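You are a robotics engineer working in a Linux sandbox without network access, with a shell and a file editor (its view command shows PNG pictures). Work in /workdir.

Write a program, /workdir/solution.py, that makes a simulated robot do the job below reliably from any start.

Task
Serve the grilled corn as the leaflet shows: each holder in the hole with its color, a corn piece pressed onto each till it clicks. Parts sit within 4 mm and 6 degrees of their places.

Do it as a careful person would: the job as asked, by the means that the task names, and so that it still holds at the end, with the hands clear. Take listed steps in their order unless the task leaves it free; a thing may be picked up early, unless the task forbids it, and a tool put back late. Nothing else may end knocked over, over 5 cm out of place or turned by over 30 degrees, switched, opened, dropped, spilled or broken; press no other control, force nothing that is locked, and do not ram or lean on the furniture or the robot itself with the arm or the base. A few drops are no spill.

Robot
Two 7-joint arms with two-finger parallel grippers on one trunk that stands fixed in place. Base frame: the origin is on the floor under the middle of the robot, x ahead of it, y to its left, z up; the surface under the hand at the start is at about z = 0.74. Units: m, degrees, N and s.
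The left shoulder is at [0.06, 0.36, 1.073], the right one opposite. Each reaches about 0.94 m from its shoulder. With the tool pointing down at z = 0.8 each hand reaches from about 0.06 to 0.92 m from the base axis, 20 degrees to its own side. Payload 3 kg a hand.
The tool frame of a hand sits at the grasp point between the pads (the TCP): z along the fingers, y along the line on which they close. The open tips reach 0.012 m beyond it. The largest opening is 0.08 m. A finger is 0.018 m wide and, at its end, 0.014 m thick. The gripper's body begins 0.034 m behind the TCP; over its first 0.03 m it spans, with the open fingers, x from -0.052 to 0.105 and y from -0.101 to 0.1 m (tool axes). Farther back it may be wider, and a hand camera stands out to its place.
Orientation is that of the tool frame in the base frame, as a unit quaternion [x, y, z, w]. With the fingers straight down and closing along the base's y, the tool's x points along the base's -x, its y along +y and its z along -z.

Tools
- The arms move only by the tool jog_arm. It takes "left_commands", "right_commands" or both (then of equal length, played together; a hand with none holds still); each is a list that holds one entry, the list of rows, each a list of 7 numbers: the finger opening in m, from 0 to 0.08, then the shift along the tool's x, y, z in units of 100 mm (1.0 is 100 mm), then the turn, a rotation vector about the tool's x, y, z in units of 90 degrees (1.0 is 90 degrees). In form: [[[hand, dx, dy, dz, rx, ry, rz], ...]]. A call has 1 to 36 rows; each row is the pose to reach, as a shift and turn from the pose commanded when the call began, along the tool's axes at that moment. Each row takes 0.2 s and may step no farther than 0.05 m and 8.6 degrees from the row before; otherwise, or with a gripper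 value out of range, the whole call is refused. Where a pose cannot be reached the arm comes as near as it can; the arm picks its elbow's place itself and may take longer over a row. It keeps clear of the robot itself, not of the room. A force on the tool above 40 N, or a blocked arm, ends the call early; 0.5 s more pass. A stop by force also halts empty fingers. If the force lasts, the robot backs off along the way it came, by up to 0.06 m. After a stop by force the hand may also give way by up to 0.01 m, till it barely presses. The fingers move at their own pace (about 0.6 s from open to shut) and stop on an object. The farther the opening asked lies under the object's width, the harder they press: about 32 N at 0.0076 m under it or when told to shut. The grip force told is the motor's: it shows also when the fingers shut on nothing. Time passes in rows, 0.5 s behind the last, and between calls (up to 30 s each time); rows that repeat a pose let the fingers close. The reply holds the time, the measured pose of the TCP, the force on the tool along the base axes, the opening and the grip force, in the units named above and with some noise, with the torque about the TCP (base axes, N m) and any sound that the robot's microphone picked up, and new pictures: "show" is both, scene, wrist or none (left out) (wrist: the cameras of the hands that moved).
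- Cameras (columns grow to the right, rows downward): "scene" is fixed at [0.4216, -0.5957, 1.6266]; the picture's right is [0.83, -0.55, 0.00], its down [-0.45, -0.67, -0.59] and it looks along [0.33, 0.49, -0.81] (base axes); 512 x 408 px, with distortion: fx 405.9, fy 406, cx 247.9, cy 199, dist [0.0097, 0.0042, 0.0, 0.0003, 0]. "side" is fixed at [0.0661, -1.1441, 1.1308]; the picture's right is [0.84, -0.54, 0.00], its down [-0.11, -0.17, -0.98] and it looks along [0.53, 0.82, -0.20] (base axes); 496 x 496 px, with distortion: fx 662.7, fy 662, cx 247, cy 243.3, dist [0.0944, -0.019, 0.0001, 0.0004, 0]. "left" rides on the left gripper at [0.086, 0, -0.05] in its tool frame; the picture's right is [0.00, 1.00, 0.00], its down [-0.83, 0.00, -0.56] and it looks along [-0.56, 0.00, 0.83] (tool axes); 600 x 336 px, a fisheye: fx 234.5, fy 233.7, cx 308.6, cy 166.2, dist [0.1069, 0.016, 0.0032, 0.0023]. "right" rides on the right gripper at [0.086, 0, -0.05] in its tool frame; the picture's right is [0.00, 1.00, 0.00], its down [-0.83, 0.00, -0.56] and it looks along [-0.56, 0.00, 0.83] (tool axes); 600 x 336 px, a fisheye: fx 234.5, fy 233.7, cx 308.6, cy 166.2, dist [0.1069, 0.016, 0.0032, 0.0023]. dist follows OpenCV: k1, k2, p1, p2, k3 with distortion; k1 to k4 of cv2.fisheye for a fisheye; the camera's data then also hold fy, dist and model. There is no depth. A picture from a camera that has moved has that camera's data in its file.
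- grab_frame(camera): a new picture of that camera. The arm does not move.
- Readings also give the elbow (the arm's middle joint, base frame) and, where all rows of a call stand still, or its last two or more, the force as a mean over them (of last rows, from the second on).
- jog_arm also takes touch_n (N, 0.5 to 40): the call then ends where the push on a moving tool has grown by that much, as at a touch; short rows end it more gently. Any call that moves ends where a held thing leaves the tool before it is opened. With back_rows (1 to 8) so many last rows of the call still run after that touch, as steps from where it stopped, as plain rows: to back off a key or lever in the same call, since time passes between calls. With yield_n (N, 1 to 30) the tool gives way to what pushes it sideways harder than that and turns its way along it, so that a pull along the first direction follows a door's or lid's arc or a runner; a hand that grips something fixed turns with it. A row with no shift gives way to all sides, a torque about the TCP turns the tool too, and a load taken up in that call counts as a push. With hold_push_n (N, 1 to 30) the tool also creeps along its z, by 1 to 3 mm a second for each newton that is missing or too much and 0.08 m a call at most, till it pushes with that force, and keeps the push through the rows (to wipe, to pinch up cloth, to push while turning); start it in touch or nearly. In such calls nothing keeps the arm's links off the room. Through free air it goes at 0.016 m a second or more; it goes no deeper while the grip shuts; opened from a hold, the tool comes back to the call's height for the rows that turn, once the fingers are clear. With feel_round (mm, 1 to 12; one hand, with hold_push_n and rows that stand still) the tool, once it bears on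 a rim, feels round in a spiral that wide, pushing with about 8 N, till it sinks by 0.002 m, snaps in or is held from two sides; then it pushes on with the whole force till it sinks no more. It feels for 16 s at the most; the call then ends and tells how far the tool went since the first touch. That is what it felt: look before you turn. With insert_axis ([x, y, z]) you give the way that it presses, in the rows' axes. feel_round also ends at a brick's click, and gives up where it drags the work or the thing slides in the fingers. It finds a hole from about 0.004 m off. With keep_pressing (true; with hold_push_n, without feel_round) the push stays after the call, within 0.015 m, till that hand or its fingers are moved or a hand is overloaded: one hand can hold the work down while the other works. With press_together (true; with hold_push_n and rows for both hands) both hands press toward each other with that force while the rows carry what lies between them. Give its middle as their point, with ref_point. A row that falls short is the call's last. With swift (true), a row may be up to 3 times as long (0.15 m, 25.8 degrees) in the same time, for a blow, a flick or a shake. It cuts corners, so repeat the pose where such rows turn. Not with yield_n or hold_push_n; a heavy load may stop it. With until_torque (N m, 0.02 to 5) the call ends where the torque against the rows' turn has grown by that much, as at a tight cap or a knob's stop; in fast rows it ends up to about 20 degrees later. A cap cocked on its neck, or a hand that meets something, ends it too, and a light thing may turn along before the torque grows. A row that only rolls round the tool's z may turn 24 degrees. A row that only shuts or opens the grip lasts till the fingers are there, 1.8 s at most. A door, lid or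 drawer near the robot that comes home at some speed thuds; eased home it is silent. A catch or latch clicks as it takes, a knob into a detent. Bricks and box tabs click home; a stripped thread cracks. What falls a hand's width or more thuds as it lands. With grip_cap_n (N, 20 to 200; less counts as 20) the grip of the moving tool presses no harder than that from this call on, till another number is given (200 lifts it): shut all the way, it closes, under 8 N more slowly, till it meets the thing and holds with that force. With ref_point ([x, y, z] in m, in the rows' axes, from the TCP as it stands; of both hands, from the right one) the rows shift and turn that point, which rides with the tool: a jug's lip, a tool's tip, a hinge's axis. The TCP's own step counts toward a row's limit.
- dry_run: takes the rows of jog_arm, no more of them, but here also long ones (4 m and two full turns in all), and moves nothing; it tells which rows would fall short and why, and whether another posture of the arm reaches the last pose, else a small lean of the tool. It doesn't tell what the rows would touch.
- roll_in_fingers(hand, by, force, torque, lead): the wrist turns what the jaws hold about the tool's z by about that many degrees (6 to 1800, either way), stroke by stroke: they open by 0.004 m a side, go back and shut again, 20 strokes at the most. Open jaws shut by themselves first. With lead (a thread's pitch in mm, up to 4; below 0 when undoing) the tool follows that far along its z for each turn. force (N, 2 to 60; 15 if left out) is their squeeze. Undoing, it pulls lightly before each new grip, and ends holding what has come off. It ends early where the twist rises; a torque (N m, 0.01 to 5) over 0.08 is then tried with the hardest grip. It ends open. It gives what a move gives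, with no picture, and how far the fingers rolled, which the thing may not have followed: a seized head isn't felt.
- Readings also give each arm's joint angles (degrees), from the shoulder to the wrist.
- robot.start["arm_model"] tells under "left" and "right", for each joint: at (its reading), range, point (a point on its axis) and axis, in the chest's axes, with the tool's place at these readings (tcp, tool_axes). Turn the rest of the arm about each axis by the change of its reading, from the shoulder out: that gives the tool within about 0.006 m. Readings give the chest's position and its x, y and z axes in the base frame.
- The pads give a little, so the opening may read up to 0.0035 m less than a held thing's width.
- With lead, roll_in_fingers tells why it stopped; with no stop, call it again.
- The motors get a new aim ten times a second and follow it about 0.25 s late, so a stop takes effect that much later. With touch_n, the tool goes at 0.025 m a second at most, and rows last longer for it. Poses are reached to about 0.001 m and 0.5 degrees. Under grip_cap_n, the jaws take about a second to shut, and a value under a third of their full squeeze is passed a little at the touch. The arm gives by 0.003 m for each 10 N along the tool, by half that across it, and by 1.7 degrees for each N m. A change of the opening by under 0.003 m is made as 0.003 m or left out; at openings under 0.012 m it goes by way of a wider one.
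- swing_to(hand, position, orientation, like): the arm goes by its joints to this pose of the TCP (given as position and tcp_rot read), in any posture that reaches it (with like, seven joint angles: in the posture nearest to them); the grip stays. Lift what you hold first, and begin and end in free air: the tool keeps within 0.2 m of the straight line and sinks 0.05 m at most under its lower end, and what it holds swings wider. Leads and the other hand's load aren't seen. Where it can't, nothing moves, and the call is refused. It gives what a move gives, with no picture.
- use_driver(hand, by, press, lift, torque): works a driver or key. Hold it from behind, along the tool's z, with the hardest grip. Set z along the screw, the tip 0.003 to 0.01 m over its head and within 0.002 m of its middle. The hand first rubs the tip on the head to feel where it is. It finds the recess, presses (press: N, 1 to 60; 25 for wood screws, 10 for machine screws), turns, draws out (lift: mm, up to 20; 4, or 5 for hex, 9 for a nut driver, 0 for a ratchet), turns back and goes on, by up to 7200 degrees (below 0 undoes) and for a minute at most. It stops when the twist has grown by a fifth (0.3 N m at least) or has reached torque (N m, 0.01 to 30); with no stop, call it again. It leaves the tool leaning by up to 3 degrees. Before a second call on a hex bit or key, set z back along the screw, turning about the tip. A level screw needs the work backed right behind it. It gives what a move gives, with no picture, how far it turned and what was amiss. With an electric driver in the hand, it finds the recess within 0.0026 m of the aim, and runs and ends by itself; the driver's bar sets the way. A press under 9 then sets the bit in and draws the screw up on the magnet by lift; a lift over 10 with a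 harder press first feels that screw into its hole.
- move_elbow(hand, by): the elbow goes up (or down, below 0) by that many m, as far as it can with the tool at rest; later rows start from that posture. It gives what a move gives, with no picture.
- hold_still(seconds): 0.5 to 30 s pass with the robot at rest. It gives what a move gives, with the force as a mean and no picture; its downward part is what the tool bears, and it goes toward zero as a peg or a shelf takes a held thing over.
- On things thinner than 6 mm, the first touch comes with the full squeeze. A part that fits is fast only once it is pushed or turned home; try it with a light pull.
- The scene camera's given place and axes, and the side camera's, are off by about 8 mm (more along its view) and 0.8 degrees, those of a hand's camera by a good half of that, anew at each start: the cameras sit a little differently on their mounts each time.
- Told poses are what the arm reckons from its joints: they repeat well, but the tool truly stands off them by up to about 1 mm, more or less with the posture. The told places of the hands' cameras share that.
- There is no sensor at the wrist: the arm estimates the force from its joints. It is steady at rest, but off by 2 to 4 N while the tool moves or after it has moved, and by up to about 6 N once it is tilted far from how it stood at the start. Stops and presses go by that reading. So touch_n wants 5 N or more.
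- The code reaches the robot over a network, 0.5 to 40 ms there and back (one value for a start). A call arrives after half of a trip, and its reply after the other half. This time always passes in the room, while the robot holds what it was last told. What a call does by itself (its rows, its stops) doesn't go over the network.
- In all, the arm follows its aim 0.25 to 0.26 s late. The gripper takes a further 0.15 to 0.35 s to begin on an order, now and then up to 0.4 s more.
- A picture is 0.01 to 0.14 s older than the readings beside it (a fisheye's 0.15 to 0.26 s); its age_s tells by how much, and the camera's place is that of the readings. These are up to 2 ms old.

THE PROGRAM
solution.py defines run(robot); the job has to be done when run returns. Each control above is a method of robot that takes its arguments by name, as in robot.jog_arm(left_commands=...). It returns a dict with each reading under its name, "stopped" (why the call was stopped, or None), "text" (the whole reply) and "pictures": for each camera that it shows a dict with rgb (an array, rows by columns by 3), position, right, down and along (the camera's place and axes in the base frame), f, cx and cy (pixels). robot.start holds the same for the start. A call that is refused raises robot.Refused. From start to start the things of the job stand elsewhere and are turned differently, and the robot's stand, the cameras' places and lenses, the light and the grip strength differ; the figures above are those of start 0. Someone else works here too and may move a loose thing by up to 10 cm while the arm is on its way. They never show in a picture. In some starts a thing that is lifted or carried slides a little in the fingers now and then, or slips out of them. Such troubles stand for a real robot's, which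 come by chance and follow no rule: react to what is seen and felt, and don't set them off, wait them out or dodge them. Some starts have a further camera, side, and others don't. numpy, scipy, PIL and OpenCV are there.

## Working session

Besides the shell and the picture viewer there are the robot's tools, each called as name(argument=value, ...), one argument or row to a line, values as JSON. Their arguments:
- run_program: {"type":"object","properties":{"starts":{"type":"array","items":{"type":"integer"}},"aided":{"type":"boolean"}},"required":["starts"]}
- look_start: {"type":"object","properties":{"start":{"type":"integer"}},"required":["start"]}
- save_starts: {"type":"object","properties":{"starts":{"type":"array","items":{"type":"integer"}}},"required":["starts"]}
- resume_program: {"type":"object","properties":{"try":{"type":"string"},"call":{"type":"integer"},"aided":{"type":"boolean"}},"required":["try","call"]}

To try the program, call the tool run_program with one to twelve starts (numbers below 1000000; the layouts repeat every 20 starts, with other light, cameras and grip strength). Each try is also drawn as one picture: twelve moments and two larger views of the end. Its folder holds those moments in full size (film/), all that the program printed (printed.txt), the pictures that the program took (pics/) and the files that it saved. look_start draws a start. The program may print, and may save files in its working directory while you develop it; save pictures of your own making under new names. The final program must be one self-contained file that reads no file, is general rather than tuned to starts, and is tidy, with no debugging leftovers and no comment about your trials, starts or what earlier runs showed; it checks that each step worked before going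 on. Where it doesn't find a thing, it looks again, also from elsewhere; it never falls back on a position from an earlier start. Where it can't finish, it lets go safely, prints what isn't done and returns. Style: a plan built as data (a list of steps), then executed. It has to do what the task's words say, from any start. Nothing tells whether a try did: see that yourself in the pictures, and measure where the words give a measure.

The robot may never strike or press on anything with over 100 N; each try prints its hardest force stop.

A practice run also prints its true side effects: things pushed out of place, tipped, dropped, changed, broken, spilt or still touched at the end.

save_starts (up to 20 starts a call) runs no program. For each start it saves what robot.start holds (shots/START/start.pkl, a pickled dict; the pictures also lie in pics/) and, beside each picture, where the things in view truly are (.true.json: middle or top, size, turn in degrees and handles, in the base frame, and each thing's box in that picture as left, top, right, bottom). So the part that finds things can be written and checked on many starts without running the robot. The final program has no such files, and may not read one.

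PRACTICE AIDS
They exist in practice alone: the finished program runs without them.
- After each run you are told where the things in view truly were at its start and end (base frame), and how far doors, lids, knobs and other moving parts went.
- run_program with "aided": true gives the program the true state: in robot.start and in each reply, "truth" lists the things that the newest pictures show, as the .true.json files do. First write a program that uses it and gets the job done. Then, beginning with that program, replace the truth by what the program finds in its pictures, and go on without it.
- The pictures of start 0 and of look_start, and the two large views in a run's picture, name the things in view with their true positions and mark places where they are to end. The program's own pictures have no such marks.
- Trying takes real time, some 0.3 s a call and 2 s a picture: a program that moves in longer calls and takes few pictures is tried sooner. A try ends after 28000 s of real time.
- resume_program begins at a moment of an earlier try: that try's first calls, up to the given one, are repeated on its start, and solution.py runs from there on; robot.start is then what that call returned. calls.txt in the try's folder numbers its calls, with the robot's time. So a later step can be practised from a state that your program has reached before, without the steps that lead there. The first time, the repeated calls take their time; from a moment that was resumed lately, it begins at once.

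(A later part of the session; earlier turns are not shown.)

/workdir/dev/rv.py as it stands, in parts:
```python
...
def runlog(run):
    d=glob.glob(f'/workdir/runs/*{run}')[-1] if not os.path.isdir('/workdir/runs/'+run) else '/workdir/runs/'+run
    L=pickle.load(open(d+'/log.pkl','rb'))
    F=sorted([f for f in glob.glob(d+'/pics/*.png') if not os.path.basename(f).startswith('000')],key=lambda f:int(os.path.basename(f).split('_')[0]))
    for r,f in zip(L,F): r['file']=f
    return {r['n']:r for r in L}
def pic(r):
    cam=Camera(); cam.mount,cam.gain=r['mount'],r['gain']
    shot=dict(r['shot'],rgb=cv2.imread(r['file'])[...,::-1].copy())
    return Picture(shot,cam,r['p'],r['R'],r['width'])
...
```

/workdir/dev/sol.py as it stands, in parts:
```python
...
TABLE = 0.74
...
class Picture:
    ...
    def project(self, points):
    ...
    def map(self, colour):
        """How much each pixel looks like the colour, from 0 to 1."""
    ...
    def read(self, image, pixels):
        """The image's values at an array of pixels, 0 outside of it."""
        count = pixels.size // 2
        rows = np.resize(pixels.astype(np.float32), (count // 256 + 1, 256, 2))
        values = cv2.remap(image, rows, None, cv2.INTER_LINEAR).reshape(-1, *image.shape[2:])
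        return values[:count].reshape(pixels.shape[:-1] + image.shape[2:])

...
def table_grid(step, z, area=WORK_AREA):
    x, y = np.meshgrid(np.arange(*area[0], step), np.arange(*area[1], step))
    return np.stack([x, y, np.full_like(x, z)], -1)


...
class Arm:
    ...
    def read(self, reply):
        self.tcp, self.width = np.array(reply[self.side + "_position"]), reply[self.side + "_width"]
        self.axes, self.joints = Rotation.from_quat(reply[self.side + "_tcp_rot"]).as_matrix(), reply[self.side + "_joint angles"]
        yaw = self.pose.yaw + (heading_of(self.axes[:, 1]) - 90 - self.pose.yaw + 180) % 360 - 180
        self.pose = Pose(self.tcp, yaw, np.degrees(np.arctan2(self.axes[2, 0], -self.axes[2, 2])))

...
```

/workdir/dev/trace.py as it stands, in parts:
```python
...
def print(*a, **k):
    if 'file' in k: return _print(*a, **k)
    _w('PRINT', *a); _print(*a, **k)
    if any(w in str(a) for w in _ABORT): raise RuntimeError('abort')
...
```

```bash
cd /workdir/runs; for s in 34 43 53 55; do echo == $s; grep -B4 -A4 -m1 "!! the part slipped" 016_start$s/trace.txt | cut -c1-190; n=$(grep -m1 "!! the part slipped" 016_start$s/trace.txt | sed -E 's/.*#([0-9]+) .*/\1/'); awk -v n=$n '$1>=n-4 && $1<=n' 016_start$s/joints.txt; done
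```

```text
== 34
  346 #205 TRANSFER right corn lean 0 pick yaw 4 pitch 0 -> green [669.1 -71.6 865.3] 
  352 #209   sight corn@[ 673.8 -320.4  778. ] sc 0.85 err [-0.2  0.6 -2. ] tilt 0/0 shift [-1.3  0.   0. ]
  358 #212   there corn@[ 673.3 -319.5  778. ] sc 0.90 err [-0.7  1.5 -2. ] tilt 0/0 [-0.6  0.9  0. ]
  361 #215   held corn@[ 673.8 -320.6  816.3] sc 0.85 err [-0.2  0.4 -3.7] tilt 0/1 dfoot [0.4 0.  1.7] dlean -1.2 NOM err [-0.6  0.3 -2. ] tilt 0/0 yaw 4
  366 #216    !! the part slipped out of the fingers [ 674.1 -320.2  978.6]
  366 #216 PRINT deliver: the part slipped out of the fingers
  401 #235 again [626.  -22.8 787.3] 334.1 
            corn@[ 449.6 -391.2  765.5] L72 sc 0.90 err [-0.4  1.8  1.5] tilt 90/90 
            corn@[ 674.8 -334.6  778. ] sc 0.81 err [ 0.8 -1.6 -2. ] tilt 0/0 
212 r [ 674 -321  794] y4 p-0 [  8  36  -5 112   5  32  -4] [ 31 -33 128]
213 r [ 674 -321  794] y4 p-0 [  8  36  -5 112   5  32  -4] [ 31 -33 128]
214 r [ 673 -321  833] y4 p-0 [  9  31  -5 113   5  36  -3] [ 29 -33 130]
215 r [ 674 -321  834] y4 p-0 [  9  31  -5 113   5  36  -3] [ 29 -33 130]
216 r [ 674 -320  979] y4 p0 [ 10  17  -6 110   2  53  -1] [ 23 -34 135]
== 43
  439 #256   ends 1 0.55
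  439 #256 TRANSFER left corn lean 65 pick yaw -16 pitch -25 -> None [450. -90. 776.] 
  461 #263   sight corn@[ 457.  -241.7  765.5] L162 sc 1.00 err [-2.   2.3  1.5] tilt 90/90 shift [-2.2  2.5  0. ]
  467 #266   there corn@[ 456.5 -241.6  765.5] L162 sc 0.68 err [-2.5  2.4  1.5] tilt 90/90 [-0.5  0.1  0. ]
  472 #270    !! the part slipped out of the fingers [ 440.1 -237.2  912. ]
  472 #270 PRINT deliver: the part slipped out of the fingers
  517 #293 again [622.8  31.5 787.1] 77.7 
            corn@[ 463.  -242.7  778. ] sc 0.90 err [-0.   0.3  2. ] tilt 0/0
  517 #293 TRANSFER right corn lean 0 pick yaw 16 pitch 0 -> red [572.9 -80.4 865.1] 
266 l [ 440 -237  769] y-18 p-25 [ 62  48  -5  98 -41  19  79] [ 20  11 122]
267 l [ 440 -237  769] y-18 p-25 [ 62  48  -5  98 -41  19  78] [ 20  11 122]
268 l [ 440 -236  808] y-18 p-25 [ 60  43  -3 100 -39  22  76] [ 20  12 125]
269 l [ 440 -236  809] y-18 p-25 [ 60  43  -3 100 -39  22  76] [ 20  12 125]
270 l [ 440 -237  912] y-18 p-25 [ 58  32   1 103 -34  30  69] [ 18  16 130]
== 53
  441 #257 TRANSFER right corn lean -41 pick yaw -2 pitch 49 -> None [ 600. -180.  776.] 
  452 #260   sight corn@[ 533.3 -383.7  765.5] L-1 sc 0.78 err [-0.7 -0.7  1.5] tilt 90/90 shift [ 0.6 -0.5  0. ]
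  458 #264   there corn@[ 533.3 -383.6  765.5] L-1 sc 1.00 err [-0.7 -0.6  1.5] tilt 90/90 [-0.   0.1  0. ]
  462 #267   held corn@[ 532.3 -383.8  805.4] L-1 sc 0.97 err [-0.7  0.2  1.4] tilt 90/90 dfoot [-0. -0. -0.] dlean -0.3 NOM err [-0.7  0.3  1.5] tilt 90/90 yaw -1
  474 #270    !! the part slipped out of the fingers [ 598.7 -182.4  835.4]
  474 #270 PRINT deliver: the part slipped out of the fingers
  514 #291 again [667.2 -16.5 787.3] 183.4 
            corn@[ 604.2 -182.   778. ] sc 0.90 err [ 0.2 -0.   2. ] tilt 0/0
  514 #291 TRANSFER right corn lean 0 pick yaw 18 pitch 0 -> purple [548.9 -48.7 865.3] 
266 r [ 551 -384  808] y-1 p49 [-2 43  0 96 -1 90 -1] [ 34 -37 125]
267 r [ 551 -384  808] y-1 p49 [-2 43  0 96 -1 90 -1] [ 34 -37 125]
268 r [ 552 -384 1003] y-1 p49 [ -2  26   0  92  -1 110  -1] [ 28 -37 132]
269 r [ 600 -182 1003] y63 p-41 [   6    2    8  133   65   32 -102] [ 15 -34 139]
270 r [ 599 -182  835] y64 p-41 [   5   24   11  128   91   25 -134] [ 26 -33 133]
== 55
  388 #231 TRANSFER right corn lean 0 pick yaw -3 pitch 0 -> white [651.1 -65.5 865.2] 
  395 #235   sight corn@[ 724.8 -395.   778. ] sc 0.96 err [-0.2  0.  -2. ] tilt 0/0 shift [-1.8 -0.6  0. ]
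  402 #239   there corn@[ 724.  -395.2  778. ] sc 1.00 err [-1.  -0.2 -2. ] tilt 0/0 [-0.8 -0.3  0. ]
  405 #242   held corn@[ 723.6 -394.5  817.4] sc 0.82 err [-0.4 -0.5 -1.6] tilt 0/0 dfoot [-0.2  0.   0.2] dlean 0.0 NOM err [-0.6 -0.6 -1.4] tilt 0/0 yaw -3
  411 #243    !! the part slipped out of the fingers [ 725.5 -394.3  999.8]
  411 #243 PRINT deliver: the part slipped out of the fingers
  450 #265 again [657.3  -0.6 787.2] 62.1 
            corn@[ 725.3 -411.5  778. ] sc 0.93 err [ 2.3  0.5 -2. ] tilt 0/0 
            corn@[ 566.8 -366.   765.5] L80 sc 0.91 err [ 2.8 -1.  -2.5] tilt 90/90
239 r [ 726 -395  794] y-3 p-0 [-1 42 -2 99  3 38 -2] [ 33 -37 125]
240 r [ 726 -395  794] y-3 p-0 [-1 42 -2 99  3 38 -2] [ 33 -37 125]
241 r [ 725 -395  833] y-3 p-0 [ -1  38  -2 100   3  42  -2] [ 32 -37 127]
242 r [ 725 -395  834] y-3 p-0 [ -1  38  -2 100   3  42  -2] [ 32 -37 127]
243 r [ 726 -394 1000] y-3 p-0 [ 0 24 -3 96  1 60  0] [ 26 -36 133]
```

```bash
cd /workdir/runs/016_start51; grep TRANSFER trace.txt | tail -1; tail -5 calls.txt | cut -c1-700; ls . film | head -30
```

```text
  427 #253 TRANSFER left corn lean 65 pick yaw -80 pitch -25 -> None [ 510. -180.  776.] 
270 459.7 s jog_arm
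271 461.5 s jog_arm
272 463.4 s jog_arm
273 464.1 s jog_arm
274 464.9 s jog_arm
.:
calls.txt
film
film.png
joints.txt
log.pkl
pics
printed.txt
solution.py
trace.txt

film:
00_0s.png
01_25s.png
02_48s.png
03_88s.png
04_111s.png
05_141s.png
06_168s.png
07_210s.png
08_263s.png
09_328s.png
10_386s.png
11_465s.png
```

```bash
cd /workdir/dev; cat > t20.py <<'E'
from rv import *
for run in sorted(glob.glob('../runs/01[56]_*'))[::2]:
    L=runlog(os.path.basename(run)); H=[];Tb=[]
    for k in list(L)[:20]:
        r=L[k]; T=[t for t in r['truth'] if 'white corn' in t['name']]
        P=pic(r); rgb=cv2.GaussianBlur(P.rgb,(0,0),.6); w=(rgb[...,0]-rgb[...,2])/(rgb.max(-1)+.01)
        g=table_grid(.01,TABLE,((.36,.5),(-.15,.4))).reshape(-1,3); px=P.project(g); ok=(P.read(P.clear,px)>.99)&(P.read(P.map('table'),px)>.9); Tb+=list(P.read(w,px)[ok])
        if T:
            c=np.array(T[0]['centre']); px=P.project(c+np.array([[0,0,z] for z in(-.02,-.01,0,.008,.012)]))
            if P.read(P.clear,px).min()>.99: H+=list(P.read(w,px))
    print(os.path.basename(run),'holder',np.percentile(H,[5,25,50,95]),'table',np.percentile(Tb,[1,50,95,99]))
E
python3 t20.py; python3 - <<'E'
import sys; sys.path.insert(0,'/workdir/dev')
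from rv import *
for s in (44,48):
    L=runlog(f'016_start{s}'); print([(k,L[k]['side'][0]) for k in L][-45:] if s==44 else [(k,L[k]['side'][0]) for k in L if 90<k<150])
E
```

```text
015_start26 holder [-0.08  0.06  0.15  0.27] table [-0.03  0.    0.09  0.11]
015_start32 holder [0.01 0.05 0.12 0.22] table [-0.06 -0.    0.11  0.14]
015_start40 holder [0.03 0.05 0.1  0.23] table [-0.03  0.01  0.1   0.18]
015_start42 holder [0.01 0.05 0.12 0.21] table [-0.07 -0.01  0.1   0.13]
015_start45 holder [0.01 0.07 0.12 0.2 ] table [-0.06  0.01  0.11  0.15]
015_start51 holder [0.   0.05 0.13 0.23] table [-0.08  0.01  0.11  0.16]
016_start34 holder [0.03 0.07 0.12 0.22] table [-0.05  0.    0.1   0.13]
016_start43 holder [0.04 0.08 0.15 0.28] table [-0.04  0.03  0.13  0.16]
016_start48 holder [-0.    0.04  0.11  0.23] table [-0.06  0.    0.1   0.14]
016_start53 holder [0.03 0.06 0.12 0.22] table [-0.04  0.01  0.12  0.18]
016_start56 holder [0.03 0.06 0.11 0.21] table [-0.05 -0.    0.1   0.13]
016_start58 holder [0.02 0.07 0.11 0.25] table [-0.06  0.01  0.11  0.15]
[(584, 'r'), (586, 'r'), (590, 'l'), (592, 'l'), (594, 'l'), (597, 'r'), (599, 'r'), (601, 'r'), (603, 'r'), (605, 'r'), (609, 'l'), (611, 'l'), (613, 'l'), (616, 'l'), (619, 'l'), (621, 'l'), (626, 'r'), (628, 'r'), (630, 'r'), (633, 'r'), (636, 'r'), (638, 'r'), (642, 'l'), (644, 'l'), (646, 'l'), (649, 'r'), (653, 'r'), (656, 'r'), (659, 'r'), (668, 'r'), (672, 'r'), (675, 'r'), (678, 'r'), (682, 'r'), (691, 'r'), (695, 'r'), (699, 'r'), (702, 'r'), (706, 'r'), (716, 'r'), (720, 'r'), (724, 'r'), (727, 'r'), (731, 'r'), (741, 'r')]
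[(96, 'l'), (101, 'r'), (104, 'r'), (106, 'r'), (108, 'r'), (110, 'r'), (113, 'l'), (115, 'l'), (117, 'l'), (119, 'l'), (121, 'l'), (123, 'l'), (128, 'r'), (130, 'r'), (132, 'r'), (135, 'r'), (138, 'r'), (140, 'r'), (145, 'l'), (147, 'l'), (149, 'l')]
```

```bash
cd /workdir; ls; wc -l src/*.py; cat src/a_head.py src/b_vision.py
```

```text
__pycache__
dev
pics
runs
shots
solution.py
src
src_v1
start0
view
  179 src/a_head.py
  426 src/b_vision.py
  215 src/c_arm.py
  119 src/d_plan.py
  498 src/e_job.py
 1437 total
"""Serve grilled corn: each holder in the hole of its colour, then a corn piece clicked onto each.

The hand cameras find everything. They are first calibrated on the coloured rings of the stand.
Lengths are in m and angles in degrees, in the robot's base frame unless a name says otherwise.
"""
import copy
import itertools
import math
from dataclasses import dataclass, replace
from functools import cached_property

import cv2
import numpy as np
from scipy.optimize import least_squares, linear_sum_assignment
from scipy.spatial.transform import Rotation

UP = np.array([0.0, 0.0, 1.0])
TABLE = 0.74
TRAY_FLOOR, TRAY_RIM, SOCKET_TOP = TABLE + 0.004, TABLE + 0.011, TABLE + 0.024
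STAND_LENGTH, STAND_WIDTH, STAND_TOP = 0.31, 0.12, TABLE + 0.047
HOLES = np.array([[-0.12, 0.025, 0], [-0.06, -0.025, 0], [0, 0.025, 0], [0.06, -0.025, 0], [0.12, 0.025, 0]])
HOLE_DEPTH = 0.032
HEAD_TOP = 0.074    # where a corn piece sits on a holder, over the holder's bottom end
COLOURS = ("red", "white", "blue", "green", "purple")
WORK_AREA = ((0.33, 0.92), (-0.72, 0.72))


class Trouble(Exception):
    """Something did not go as expected; the step may be tried again."""


class Slip(Trouble):
    """The held part is no longer between the fingers."""


# ---------------------------------------------------------------- geometry

def unit(v):
    return v / (np.linalg.norm(v, axis=-1, keepdims=True) + 1e-12)


def dot(a, b):
    return np.sum(a * b, axis=-1, keepdims=True)


def turn(axis, degrees):
    """The rotation matrix about a unit axis."""
    x, y, z = map(float, axis)
    c, s = math.cos(math.radians(degrees)), math.sin(math.radians(degrees))
    k = 1 - c
    return np.array([[k * x * x + c, k * x * y - s * z, k * x * z + s * y],
                     [k * x * y + s * z, k * y * y + c, k * y * z - s * x],
                     [k * x * z - s * y, k * y * z + s * x, k * z * z + c]])


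def level(heading):
    """Horizontal unit vector(s) of a heading."""
    a = np.radians(heading)
    return np.stack([np.cos(a), np.sin(a), np.zeros_like(a)], -1)


def heading_of(v):
    return np.degrees(np.arctan2(v[1], v[0]))


def angle_between(a, b):
    return np.degrees(np.arccos(np.clip(np.dot(a, b), -1, 1)))


def at_height(point, z):
    return np.array([point[0], point[1], z])


def apart(a, b):
    """Horizontal distance."""
    return float(np.hypot(a[0] - b[0], a[1] - b[1]))


def tool_axes(yaw, pitch=0.0):
    """Fingers down; at yaw 0 the camera is on the robot's side; a positive pitch raises the camera."""
    return turn(UP, yaw) @ turn((0, 1, 0), 180 + pitch)


@dataclass(frozen=True)
class Shape:
    """A turned body. Heights count along its axis from the bottom end."""
    rims: tuple       # (height, radius, +1 / -1 for a face that looks up / down, 0 for a flat ring)
    sides: tuple      # (height, radius) where the flanks are looked for
    solid: tuple      # (height, radius) of balls that fill the body
    probe: tuple      # (height, radius) of a place that is sure to show the body's colour
    length: float
    width: float      # what the fingers read when they hold it


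RING = Shape(rims=((0, 0.019, 0), (0, -0.0075, 0)), sides=(), solid=(), probe=(0, 0.013), length=0, width=0)
HOLDER = Shape(rims=((0.0015, 0.0066, -1), (0.062, 0.012, -1), (0.072, 0.012, 1)),
               sides=tuple((h, 0.0068) for h in np.linspace(0.004, 0.05, 10)) + ((0.065, 0.012), (0.069, 0.012)),
               solid=((0.007, 0.008), (0.022, 0.008), (0.037, 0.008), (0.052, 0.008), (0.066, 0.013),
                      (0.082, 0.004), (0.092, 0.004), (0.102, 0.004), (0.111, 0.003)),
               probe=(0.066, 0.006), length=0.114, width=0.0044)
HOLDER_IN_RING = replace(HOLDER, rims=((HOLE_DEPTH, 0.019, 0), *HOLDER.rims[1:]), sides=HOLDER.sides[-2:])
CORN = Shape(rims=((0, 0.023, -1), (0.072, 0.023, 1)),
             sides=tuple((h, 0.0235) for h in np.linspace(0.005, 0.067, 8)),
             solid=((0.016, 0.026), (0.036, 0.026), (0.052, 0.027)),
             probe=(0.036, 0.016), length=0.072, width=0.047)


@dataclass(eq=False)
class Part:
    shape: Shape
    colour: str
    foot: np.ndarray      # middle of the bottom end
    axis: np.ndarray      # from the bottom end to the top
    score: float = 0.0    # how well it matched the pictures, 1 at best
    end_known: bool = False    # for lying corn: whether it was seen which end has the bore

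    def at(self, height):
        return self.foot + height * self.axis

    @property
    def middle(self):
        return self.at(self.shape.length / 2)

    @property
    def lying(self):
        return abs(self.axis[2]) < 0.7

    def flipped(self):
        return replace(self, foot=self.at(self.shape.length), axis=-self.axis)

    def balls(self):
        return np.array([[*self.at(h), r] for h, r in self.shape.solid])


@dataclass
class Stand:
    centre: np.ndarray    # middle of the top face
    yaw: float
    colours: tuple = ()

    def place(self, points):
        return self.centre + points @ turn(UP, self.yaw).T

    def hole(self, colour):
        return self.place(HOLES[self.colours.index(colour)])

    def ring(self, colour):
        return Part(RING, colour, self.hole(colour), UP)

    def seat(self, shape, hole, colour):
        """A holder in the hole of one colour, or a corn piece on that holder."""
        return Part(shape, colour, self.hole(hole) + UP * (HEAD_TOP * (shape is CORN) - HOLE_DEPTH), UP)

    def balls(self):
        x, y = np.meshgrid(np.linspace(-1, 1, 17) * (STAND_LENGTH / 2 - 0.007), np.linspace(-1, 1, 7) * (STAND_WIDTH / 2 - 0.007))
        return np.insert(self.place(np.stack([x.ravel(), y.ravel(), np.full(x.size, -0.011)], -1)), 3, 0.012, axis=1)


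def hand_boxes(opening):
    """The hand as boxes (low corner, high corner) in the tool frame; the first four are the fingers."""
    w = opening / 2
    return np.array([[[-0.009, w, -0.012], [0.009, w + 0.014, 0.012]],
                     [[-0.009, -w - 0.014, -0.012], [0.009, -w, 0.012]],
                     [[-0.011, w, -0.034], [0.011, w + 0.027, -0.012]],
                     [[-0.011, -w - 0.027, -0.034], [0.011, -w, -0.012]],
                     [[-0.022, -0.102, -0.06], [0.022, 0.102, -0.034]],
                     [[-0.03, -0.104, -0.11], [0.03, 0.104, -0.06]],
                     [[-0.054, -0.025, -0.085], [-0.02, 0.025, -0.044]],
                     [[0.074, -0.015, -0.085], [0.112, 0.015, -0.048]],
                     [[0.03, -0.015, -0.1], [0.08, 0.015, -0.068]],
                     [[-0.046, -0.095, -0.15], [0.046, 0.095, -0.11]],
                     [[-0.06, -0.06, -0.29], [0.06, 0.06, -0.15]]])


def box_corners(boxes):
    pick = np.array(list(itertools.product((0, 1), repeat=3)))
    return boxes[:, pick, np.arange(3)]


# ---------------------------------------------------------------- pictures

# Hue, its spread and the least saturation.
HUES = {"red": (358, 9, 0.43), "green": (128, 42, 0.25), "blue": (219, 17, 0.30), "purple": (282, 34, 0.18),
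        "wood": (17, 8, 0.20), "yellow": (47, 10, 0.50), "lemon": (58, 12, 0.22)}


def ramp(x, low, high):
    return np.clip((x - low) / (high - low), 0, 1)


def with_round_holes_filled(found):
    contours, tree = cv2.findContours((found > 0.8).astype(np.uint8), cv2.RETR_CCOMP, cv2.CHAIN_APPROX_NONE)
    for i, contour in enumerate(contours):
        if tree[0, i, 3] >= 0 and cv2.contourArea(contour) > 0.8 * cv2.contourArea(cv2.convexHull(contour)):
            cv2.fillPoly(found, [contour], 1.0)
    return found


class Camera:
    """What is learnt about a hand camera: its colour cast, and how it truly sits on its mount."""

    def __init__(self):
        self.gain = None
        self.mount = np.zeros(6)    # shift (m) and turn (rad) in the camera's own axes

    def balance(self, rgb):
        """Scales the colours so that the grey table looks grey."""
        rgb = rgb.astype(np.float32) / 255
        if self.gain is None:
            hsv = cv2.cvtColor(rgb, cv2.COLOR_RGB2HSV)
            self.gain = 0.65 / np.median(rgb[(hsv[..., 1] < 0.2) & (hsv[..., 2] > 0.3)], axis=0)
        return rgb * self.gain


class Picture:
    def __init__(self, shot, camera, tcp, axes, opening):
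        self.shot, self.camera, self.tcp, self.axes, self.opening = shot, camera, tcp, axes, opening
        self.rgb = camera.balance(shot["rgb"])
        self.maps = {}
        self.clear = self.unhidden()

    def pose(self):
        told = np.array([self.shot[k] for k in ("right", "down", "along")])
        mount = self.camera.mount
        return self.shot["position"] + mount[:3] @ told, cv2.Rodrigues(mount[3:])[0] @ told

    def project(self, points):
        position, axes = self.pose()
        local = (points - position) @ axes.T
        radius = np.hypot(local[..., 0], local[..., 1]) + 1e-9
        angle = np.arctan2(radius, local[..., 2])
        bent = angle * np.polyval([*self.shot["dist"][3::-1], 1.0], angle * angle)
        scale = (bent / radius)[..., None] * [self.shot["f"], self.shot["fy"]]
        return local[..., :2] * scale + [self.shot["cx"], self.shot["cy"]]

    def unhidden(self):
        """1 where the picture shows the room, 0 outside the lens and on the hand's own fingers."""
        mask = np.zeros(self.rgb.shape[:2], np.uint8)
        cv2.circle(mask, (round(self.shot["cx"]), round(self.shot["cy"])), round(1.2 * self.shot["f"]), 1, -1)
        for corners in box_corners(hand_boxes(self.opening)[:4]):
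            pixels = self.project(self.tcp + corners @ self.axes.T)
            cv2.fillConvexPoly(mask, cv2.convexHull(pixels.round().astype(np.int32)), 0)
        mask[-25:] = 0
        return cv2.erode(mask, np.ones((5, 5)), borderValue=0).astype(np.float32)

    def without(self, parts):
        """The picture with these parts, which stand in front of other things, left out of all matches."""
        rest = copy.copy(self)
        rest.clear = self.clear.copy()
        for ball in (ball for part in parts for ball in part.balls()):
            points = ball[:3] + ball[3] * np.concatenate([level(np.arange(0, 360, 30)), [UP, -UP]])
            cv2.fillConvexPoly(rest.clear, cv2.convexHull(self.project(points).round().astype(np.int32)), 0)
        return rest

    def map(self, colour):
        """How much each pixel looks like the colour, from 0 to 1."""
        if colour not in self.maps:
            rgb = cv2.GaussianBlur(self.rgb, (0, 0), 0.6)
            hue, saturation, value = cv2.split(cv2.cvtColor(rgb, cv2.COLOR_RGB2HSV))
            not_lilac = ramp((rgb[..., ::2].min(-1) - rgb[..., 1]) / (value + 0.01), 0.06, 0.03)
            if colour == "white":
                found = ramp(saturation, 0.42, 0.30) * ramp(value, 0.28, 0.42) * (1 - self.map("wood")) * not_lilac
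            elif colour == "table":
                found = ramp(saturation, 0.40, 0.28) * ramp(value, 0.26, 0.34) * ramp(value, 0.95, 0.85) * not_lilac
            elif colour == "corn":    # where it is over-exposed it looks lemon; its pale core counts too
                glare = ramp(self.shot["rgb"][..., 0].astype(np.float32), 232, 246)
                found = with_round_holes_filled(np.maximum(self.map("yellow"), glare * self.map("lemon")))
            elif colour == "kernels":
                found = np.log(value + 0.05) - cv2.GaussianBlur(np.log(value + 0.05), (0, 0), 6)
            elif colour == "dark":
                found = ramp(value, 0.36, 0.24) * ramp(saturation * value, 0.12, 0.07)
            else:
                centre, spread, least = HUES[colour]
                found = (ramp(np.abs((hue - centre + 180) % 360 - 180), spread + 6, spread)
                         * ramp(saturation, least, least + 0.15) * ramp(saturation * value, 0.04, 0.09))
            self.maps[colour] = found.astype(np.float32)
        return self.maps[colour]

    def read(self, image, pixels):
        """The image's values at an array of pixels, 0 outside of it."""
        count = pixels.size // 2
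        rows = np.resize(pixels.astype(np.float32), (count // 256 + 1, 256, 2))
        values = cv2.remap(image, rows, None, cv2.INTER_LINEAR).reshape(-1, *image.shape[2:])
        return values[:count].reshape(pixels.shape[:-1] + image.shape[2:])

    def seen(self, colour, points):
        """The colour's map at an array of points, and whether they are in view."""
        pixels = self.project(points)
        return self.read(self.map(colour), pixels), self.read(self.clear, pixels)


def table_grid(step, z, area=WORK_AREA):
    x, y = np.meshgrid(np.arange(*area[0], step), np.arange(*area[1], step))
    return np.stack([x, y, np.full_like(x, z)], -1)


def seen_in_all(pictures, colour, points):
    """The colour's map at the points, as a mean over the pictures that show them."""
    found, shown = np.array([picture.seen(colour, points) for picture in pictures]).swapaxes(0, 1)
    return (found * shown).sum(0) / (shown.sum(0) + 0.05)


def seen_around(pictures, colour, centres, radius):
    return seen_in_all(pictures, colour, centres[:, None] + radius * level(np.arange(0, 360, 45))).mean(1)


# ---------------------------------------------------------------- matching outlines

def outline(shape, feet, axes, eye):
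    """For many poses of a shape: points of its outline as seen from eye, the way out, and which count."""
    feet, axes = feet[:, None], axes[:, None]
    towards = eye - feet
    front = towards - dot(towards, axes) * axes
    reach = np.linalg.norm(front, axis=-1, keepdims=True) + 1e-9
    front = front / reach
    side = np.cross(axes, front)
    around = (np.arange(20)[:, None] + 0.5) * np.pi / 10
    radial = np.cos(around) * front + np.sin(around) * side
    points, ways, counts = [], [], []
    for height, radius, face in shape.rims:
        points.append(feet + height * axes + radius * radial)
        across, along = dot(eye - points[-1], radial), dot(eye - points[-1], axes)
        ways.append(np.sign(along) * unit(along * radial - across * axes))
        counts.append(across * along * face <= 0)
    if shape.sides:
        height, radius = np.array(shape.sides).T[..., None]
        sine = np.minimum(radius / reach, 1)
        for sign in (-1, 1):
            ways.append(sine * front + sign * np.sqrt(1 - sine ** 2) * side)
            points.append(feet + height * axes + radius * ways[-1])
            counts.append(sine < 1)
    return np.concatenate(points, 1), np.concatenate(ways, 1), np.concatenate(counts, 1)[..., 0]


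def match(pictures, part, feet, axes, margin, above=0.0):
    """For each pose of the part: how well its outline's points fit (1 each at best), and how many are in view.

    A margin of some pixels compares the colours inside and outside the outline; margin 0 rates
    the contrast right on it. What lies under the height `above` is hidden.
    """
    total, weight = 0.0, 0.0
    for picture in pictures:
        eye = picture.pose()[0]
        points, ways, counts = outline(part.shape, feet, axes, eye)
        pixels = picture.project(points)
        normals = unit(picture.project(points + 0.0005 * ways) - pixels)
        counts = counts * (points[..., 2] > above) * picture.read(picture.clear, pixels)
        colour, offsets = picture.map(part.colour), max(margin, 1.0) * normals
        inside = picture.read(colour, pixels - max(margin, 2.0) * normals)
        contrast = np.linalg.norm(picture.read(picture.rgb, pixels + offsets) - picture.read(picture.rgb, pixels - offsets), axis=-1)
        if margin:
            same = ramp(contrast, 0.3, 0.08) if part.colour == "white" else picture.read(colour, pixels + offsets)
            fit = inside * (2 - 0.7 * same) - 1
        else:
            fit = (0.2 + 0.8 * inside) * np.tanh(2.5 * contrast)
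        total, weight = total + (fit * counts).sum(1), weight + counts.sum(1)
    return total, weight


def rating(pictures, part, feet, axes, margin, above=0.0):
    """The mean fit of the outline; poses that are hardly in view rate low."""
    total, weight = match(pictures, part, feet, axes, margin, above)
    return total / np.maximum(weight, 22)


def pixel_size(pictures, point):
    return min(np.linalg.norm(picture.pose()[0] - point) / picture.shot["f"] for picture in pictures)


def search(score, count, span, widest):
    """Coarse-to-fine search over `count` amounts from -1 to 1, where 1 is `span` pixels."""
    steps = 9 if count < 3 else 7
    grid = np.array(list(itertools.product(np.linspace(-1, 1, steps), repeat=count)))
    best, scale = np.zeros(count), 1.0
    while scale * span > 0.15:
        margin = 0 if scale * span < 2.5 else min(max(scale * span / 3, 2.5), widest)
        amounts = best + scale * grid
        best, scale = amounts[score(amounts, margin).argmax()], scale * 0.4
    return best


def refine(pictures, part, shifts, turns=(), pivot=None, above=0.0, stiffness=0.0):
    """The pose near the part's that fits best. Shifts and turns (rotation vectors) span the search."""
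    pivot = part.middle if pivot is None else pivot
    shifts, turns = np.reshape(shifts, (-1, 3)), np.reshape(turns, (-1, 3))
    pixel = pixel_size(pictures, part.middle)
    widest = max(0.7 * min(abs(rim[1]) for rim in part.shape.rims) / pixel, 1.5)

    def poses(amounts):
        rotations = Rotation.from_rotvec(amounts[:, len(shifts):] @ turns, degrees=True)
        return pivot + amounts[:, :len(shifts)] @ shifts + rotations.apply(part.foot - pivot), rotations.apply(part.axis)

    def score(amounts, margin):
        return match(pictures, part, *poses(amounts), margin, above)[0] - stiffness * np.sum(amounts ** 2, 1)

    best = search(score, len(shifts) + len(turns), np.linalg.norm(shifts, axis=1).max() / pixel, widest)
    feet, axes = poses(best[None])
    margin = min(widest, max(3.0, 0.0025 / pixel))
    return replace(part, foot=feet[0], axis=axes[0], score=rating(pictures, part, feet, axes, margin, above)[0])


def on_table(reach):
    return reach * np.eye(3)[:2]


# ---------------------------------------------------------------- the stand

def locate_stand(pictures, yaws=range(0, 360, 5)):
    """The score and the pose at which a wooden top with five coloured rings fits best."""
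    step, half = 0.006, 31
    grid = table_grid(step, STAND_TOP, ((0.2, 1.05), (-0.7, 0.7)))
    wood = seen_in_all(pictures, "wood", grid)
    paint = np.max([seen_in_all(pictures, colour, grid) for colour in COLOURS], axis=0)
    offsets = table_grid(1, 0, ((-half, half + 1),) * 2) * step
    best = (-np.inf, None)
    for yaw in yaws:
        local = offsets @ turn(UP, yaw)
        beyond = np.maximum(np.abs(local[..., 0]) - STAND_LENGTH / 2, np.abs(local[..., 1]) - STAND_WIDTH / 2)
        from_hole = np.linalg.norm(local[:, :, None] - HOLES, axis=-1).min(-1)
        rings, top, border = (from_hole > 0.007) & (from_hole < 0.019), (beyond < 0) & (from_hole > 0.023), abs(beyond - 0.014) < 0.01
        rings, top, border = (mask.astype(np.float32) / mask.sum() for mask in (rings, top, border))
        scores = (cv2.filter2D(wood, -1, top - rings - 0.5 * border, borderType=cv2.BORDER_CONSTANT)
                  + cv2.filter2D(paint, -1, rings - top, borderType=cv2.BORDER_CONSTANT))
        if scores.max() > best[0]:
            best = (scores.max(), Stand(grid.reshape(-1, 3)[scores.argmax()], yaw))
    return best


def refine_stand(pictures, stand, done):
    """The score and the pose near the given one at which the stand, with what is on it, fits best."""
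    parts = [stand.seat(CORN, hole, "corn") if hole in done[CORN]
             else replace(stand.seat(HOLDER, hole, hole), shape=HOLDER_IN_RING) if hole in done[HOLDER]
             else stand.ring(hole) for hole in COLOURS]

    def score(amounts, margin):
        rotations = Rotation.from_rotvec(amounts[:, 2:] * 6 * UP, degrees=True)
        centres, axes = stand.centre + amounts[:, :2] @ on_table(0.012), np.tile(UP, (len(amounts), 1))
        return sum(match(pictures, part, centres + rotations.apply(part.foot - stand.centre), axes, margin)[0] for part in parts)

    best = search(score, 3, 0.012 / pixel_size(pictures, stand.centre), 3.0)
    return score(best[None], 3.0)[0], replace(stand, centre=stand.centre + best[:2] @ on_table(0.012), yaw=stand.yaw + 6 * best[2])


def ring_colours(pictures, stand):
    """The colour of each hole's ring."""
    shares = np.array([seen_around(pictures, colour, stand.place(HOLES), 0.013) for colour in COLOURS]).T
    return tuple(COLOURS[i] for i in linear_sum_assignment(-shares)[1])


def sight_rings(picture, stand, reach):
    """The rings that are plain to see near their expected places, as (hole's number, ring)."""
    rings = [refine([picture], stand.ring(colour), on_table(reach)) for colour in stand.colours]
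    return [(i, ring) for i, ring in enumerate(rings) if ring.score > 0.7
            and picture.seen("wood", ring.foot + 0.02 * level(np.arange(0, 360, 30))[None])[1].min() > 0.9]


def calibrate(camera, pictures, stand):
    """Fits the camera's mount and the stand's pose to several views; also gives the misfit in pixels."""
    sightings = []

    def misfit(x):
        camera.mount = x[:6]
        holes = Stand(x[6:9], x[9]).place(HOLES)
        errors = [(picture.project(holes[numbers]) - pixels).ravel() for picture, numbers, pixels in sightings]
        return np.concatenate([*errors, x[:3] / 0.02, x[3:6] / 0.025, [(x[8] - STAND_TOP) / 0.001]])

    for reach in (0.016, 0.005):
        sightings.clear()
        for picture in pictures:
            rings = sight_rings(picture, stand, reach)
            if rings:
                sightings.append((picture, [i for i, _ in rings], picture.project(np.array([r.foot for _, r in rings]))))
        if sum(len(numbers) for _, numbers, _ in sightings) < 12:
            return stand, np.inf
        fit = least_squares(misfit, [*camera.mount, *stand.centre, stand.yaw], loss="soft_l1", f_scale=0.5,
                            x_scale=[0.001] * 9 + [0.1])
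        camera.mount, stand = fit.x[:6], replace(stand, centre=fit.x[6:9], yaw=fit.x[9])
    return stand, np.percentile(np.abs(fit.fun[:-7]), 85)


# ---------------------------------------------------------------- holders and corn

def resting(shape, spots, heading=None):
    """Feet and axes of a shape that stands, or lies along a heading, with its middle over the spots."""
    spots = np.array(spots, float)
    if heading is None:
        spots[..., 2] = TRAY_FLOOR if shape is HOLDER else TABLE + 0.002
        return spots, np.broadcast_to(UP, spots.shape)
    axis = level(heading) if shape is CORN else unit(level(heading) + 0.08 * UP)
    spots[..., 2] = TABLE + (0.0255 if shape is CORN else 0.0135)
    return spots - axis * shape.length / 2, np.broadcast_to(axis, spots.shape)


def hidden_under(part):
    """Under this height an upright holder is inside a socket or a hole."""
    if part.shape is not HOLDER or part.lying:
        return 0.0
    return SOCKET_TOP if part.foot[2] < TRAY_FLOOR + 0.005 else STAND_TOP + 0.004


def settle(pictures, part, reach):
    """Refines the pose of a part that rests on something."""
    return refine(pictures, part, on_table(reach), [14 * UP] if part.lying else [], above=hidden_under(part))


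def overlap(a, b):
    first, second = a.balls(), b.balls()
    distances = np.linalg.norm(first[:, None, :3] - second[:, :3], axis=-1)
    return np.any(distances < 0.72 * (first[:, 3:] + second[:, 3]))


def guesses(pictures, shape, colour, heading):
    """The best few poses on a grid over the table, for one way of resting."""
    feet, axes = resting(shape, table_grid(0.006 if shape is CORN else 0.004, 0), heading)
    height, radius = shape.probe
    centres = feet + height * axes
    likely = seen_in_all(pictures, colour, centres + radius * level(0)) > 0.3
    likely[likely] = seen_around(pictures, colour, centres[likely], radius) > 0.55
    if colour == "white" and heading is None:
        likely[likely] = seen_around(pictures, "dark", feet[likely], 0.02) > 0.45
    feet, axes = feet[likely], axes[likely]
    if not len(feet):
        return []
    model = Part(shape, colour, feet[0], axes[0])
    scores = rating(pictures, model, feet, axes, 3.0 if shape is CORN else 2.0, hidden_under(model))
    return [Part(shape, colour, feet[i], axes[i], scores[i]) for i in np.argsort(-scores)[:400] if scores[i] > 0.25]


def find_parts(pictures, shape, colour, most, lying=True):
    """Parts of one colour anywhere on the table, best first. A lying corn piece may be end for end."""
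    headings = [None, *(range(0, 180 if shape is CORN else 360, 15) if lying else ())]
    left = sorted((g for h in headings for g in guesses(pictures, shape, colour, h)), key=lambda g: -g.score)
    tried = []
    while left and len(tried) < 2 * most + 2:
        guess = left[0]
        tried.append(settle(pictures, guess, 0.008))
        left = [g for g in left if g.lying != guess.lying or apart(g.middle, guess.middle) > 0.028]
    found = []
    for part in sorted(tried, key=lambda p: -p.score):
        if part.score > 0.5 and not any(overlap(part, other) for other in found):
            found.append(part)
    return found[:most]


def holder_in_hand(picture, holder):
    """The pose of a held holder, which may have slid or turned between the pads.

    The rims tell that; the flanks only tell the place along the line on which the fingers close.
    """
    closing, rims = picture.axes[:, 1], replace(holder, shape=replace(HOLDER, sides=()))
    fits = []
    for slid, swing in [(0.0, 2.5), *((slid, 7) for slid in np.arange(-0.018, 0.034, 0.006))]:
        fit = refine([picture], replace(rims, foot=holder.at(-slid)), [0.001 * np.cross(closing, holder.axis), 0.003 * holder.axis],
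                     [swing * closing], picture.tcp, stiffness=1.0)
        fits.append(refine([picture], replace(fit, shape=HOLDER), [0.002 * closing]))
        if fits[0].score > 0.9:
            break
    return max(fits, key=lambda fit: fit.score + 0.04 * (fit is fits[0]))


def corn_in_hand(picture, before, corn):
    """The pose of a held corn piece, from its kernels as the picture before the grip showed them."""
    def pattern(of, points):
        pixels = of.project(of.tcp + points @ of.axes.T)
        values = of.read(of.map("kernels"), pixels)
        return unit(values - values.mean(-1, keepdims=True))

    foot, axis = (corn.foot - before.tcp) @ before.axes, corn.axis @ before.axes
    eye, closing = (before.pose()[0] - before.tcp) @ before.axes - foot, np.array([0.0, 1.0, 0.0])
    front, across = unit(eye - np.dot(eye, axis) * axis), np.cross(closing, axis)
    height, around = (grid.reshape(-1, 1) for grid in np.meshgrid(np.arange(0.003, 0.07, 0.0016), np.arange(-0.7, 0.71, 0.1)))
    points = foot + height * axis + 0.0225 * (np.cos(around) * front + np.sin(around) * np.cross(axis, front))
    points = points[before.seen("corn", before.tcp + points @ before.axes.T)[1] > 0.9]
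    known, ways = pattern(before, points), np.array([axis, closing, across]) / 1000

    def shifted(amounts, what):
        """Amounts: mm along the piece, along the closing line and across, and degrees about that line."""
        rotations = Rotation.from_rotvec(amounts[:, 3:] * closing, degrees=True).as_matrix()
        return what @ rotations.swapaxes(1, 2) + (amounts[:, :3] @ ways)[:, None]

    def misfit(amounts):
        return np.concatenate([pattern(picture, shifted(amounts[None], points))[0] - known, amounts / [300, 300, 20, 300]])

    grid = np.array(list(itertools.product(np.arange(-30, 6.1, 1.2), np.arange(-4.5, 4.6, 1.5), [0], np.arange(-9, 9.1, 1))))
    firsts = grid[np.argsort(-pattern(picture, shifted(grid, points)) @ known)[:8]]
    best = min((least_squares(misfit, first, jac=slopes(misfit)) for first in firsts), key=lambda fit: fit.cost)
    ends = shifted(best.x[None], np.array([foot, foot + axis]))[0]
    return replace(corn, foot=picture.tcp + picture.axes @ (ends[0] * [1, 0, 1]), axis=picture.axes @ (ends[1] - ends[0]),
                   score=1 - best.cost)


def slopes(function, step=0.15):
    return lambda x: np.array([function(x + d) - function(x - d) for d in step * np.eye(len(x))]).T / (2 * step)


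def bore_darkness(picture, centre, normal):
    """How much darker the middle of a corn piece's end face is than the core around it."""
    across = unit(np.cross(normal, picture.pose()[0] - centre))
    a, b = np.meshgrid(*[np.arange(-0.012, 0.0121, 0.001)] * 2)
    points = centre + a[..., None] * across + b[..., None] * np.cross(normal, across)
    light = cv2.GaussianBlur(picture.read(picture.rgb, picture.project(points)).mean(-1), (0, 0), 1.2)
    radius = np.hypot(a, b)
    return 1 - light[radius < 0.005].min() / np.median(light[abs(radius - 0.009) < 0.002])
```

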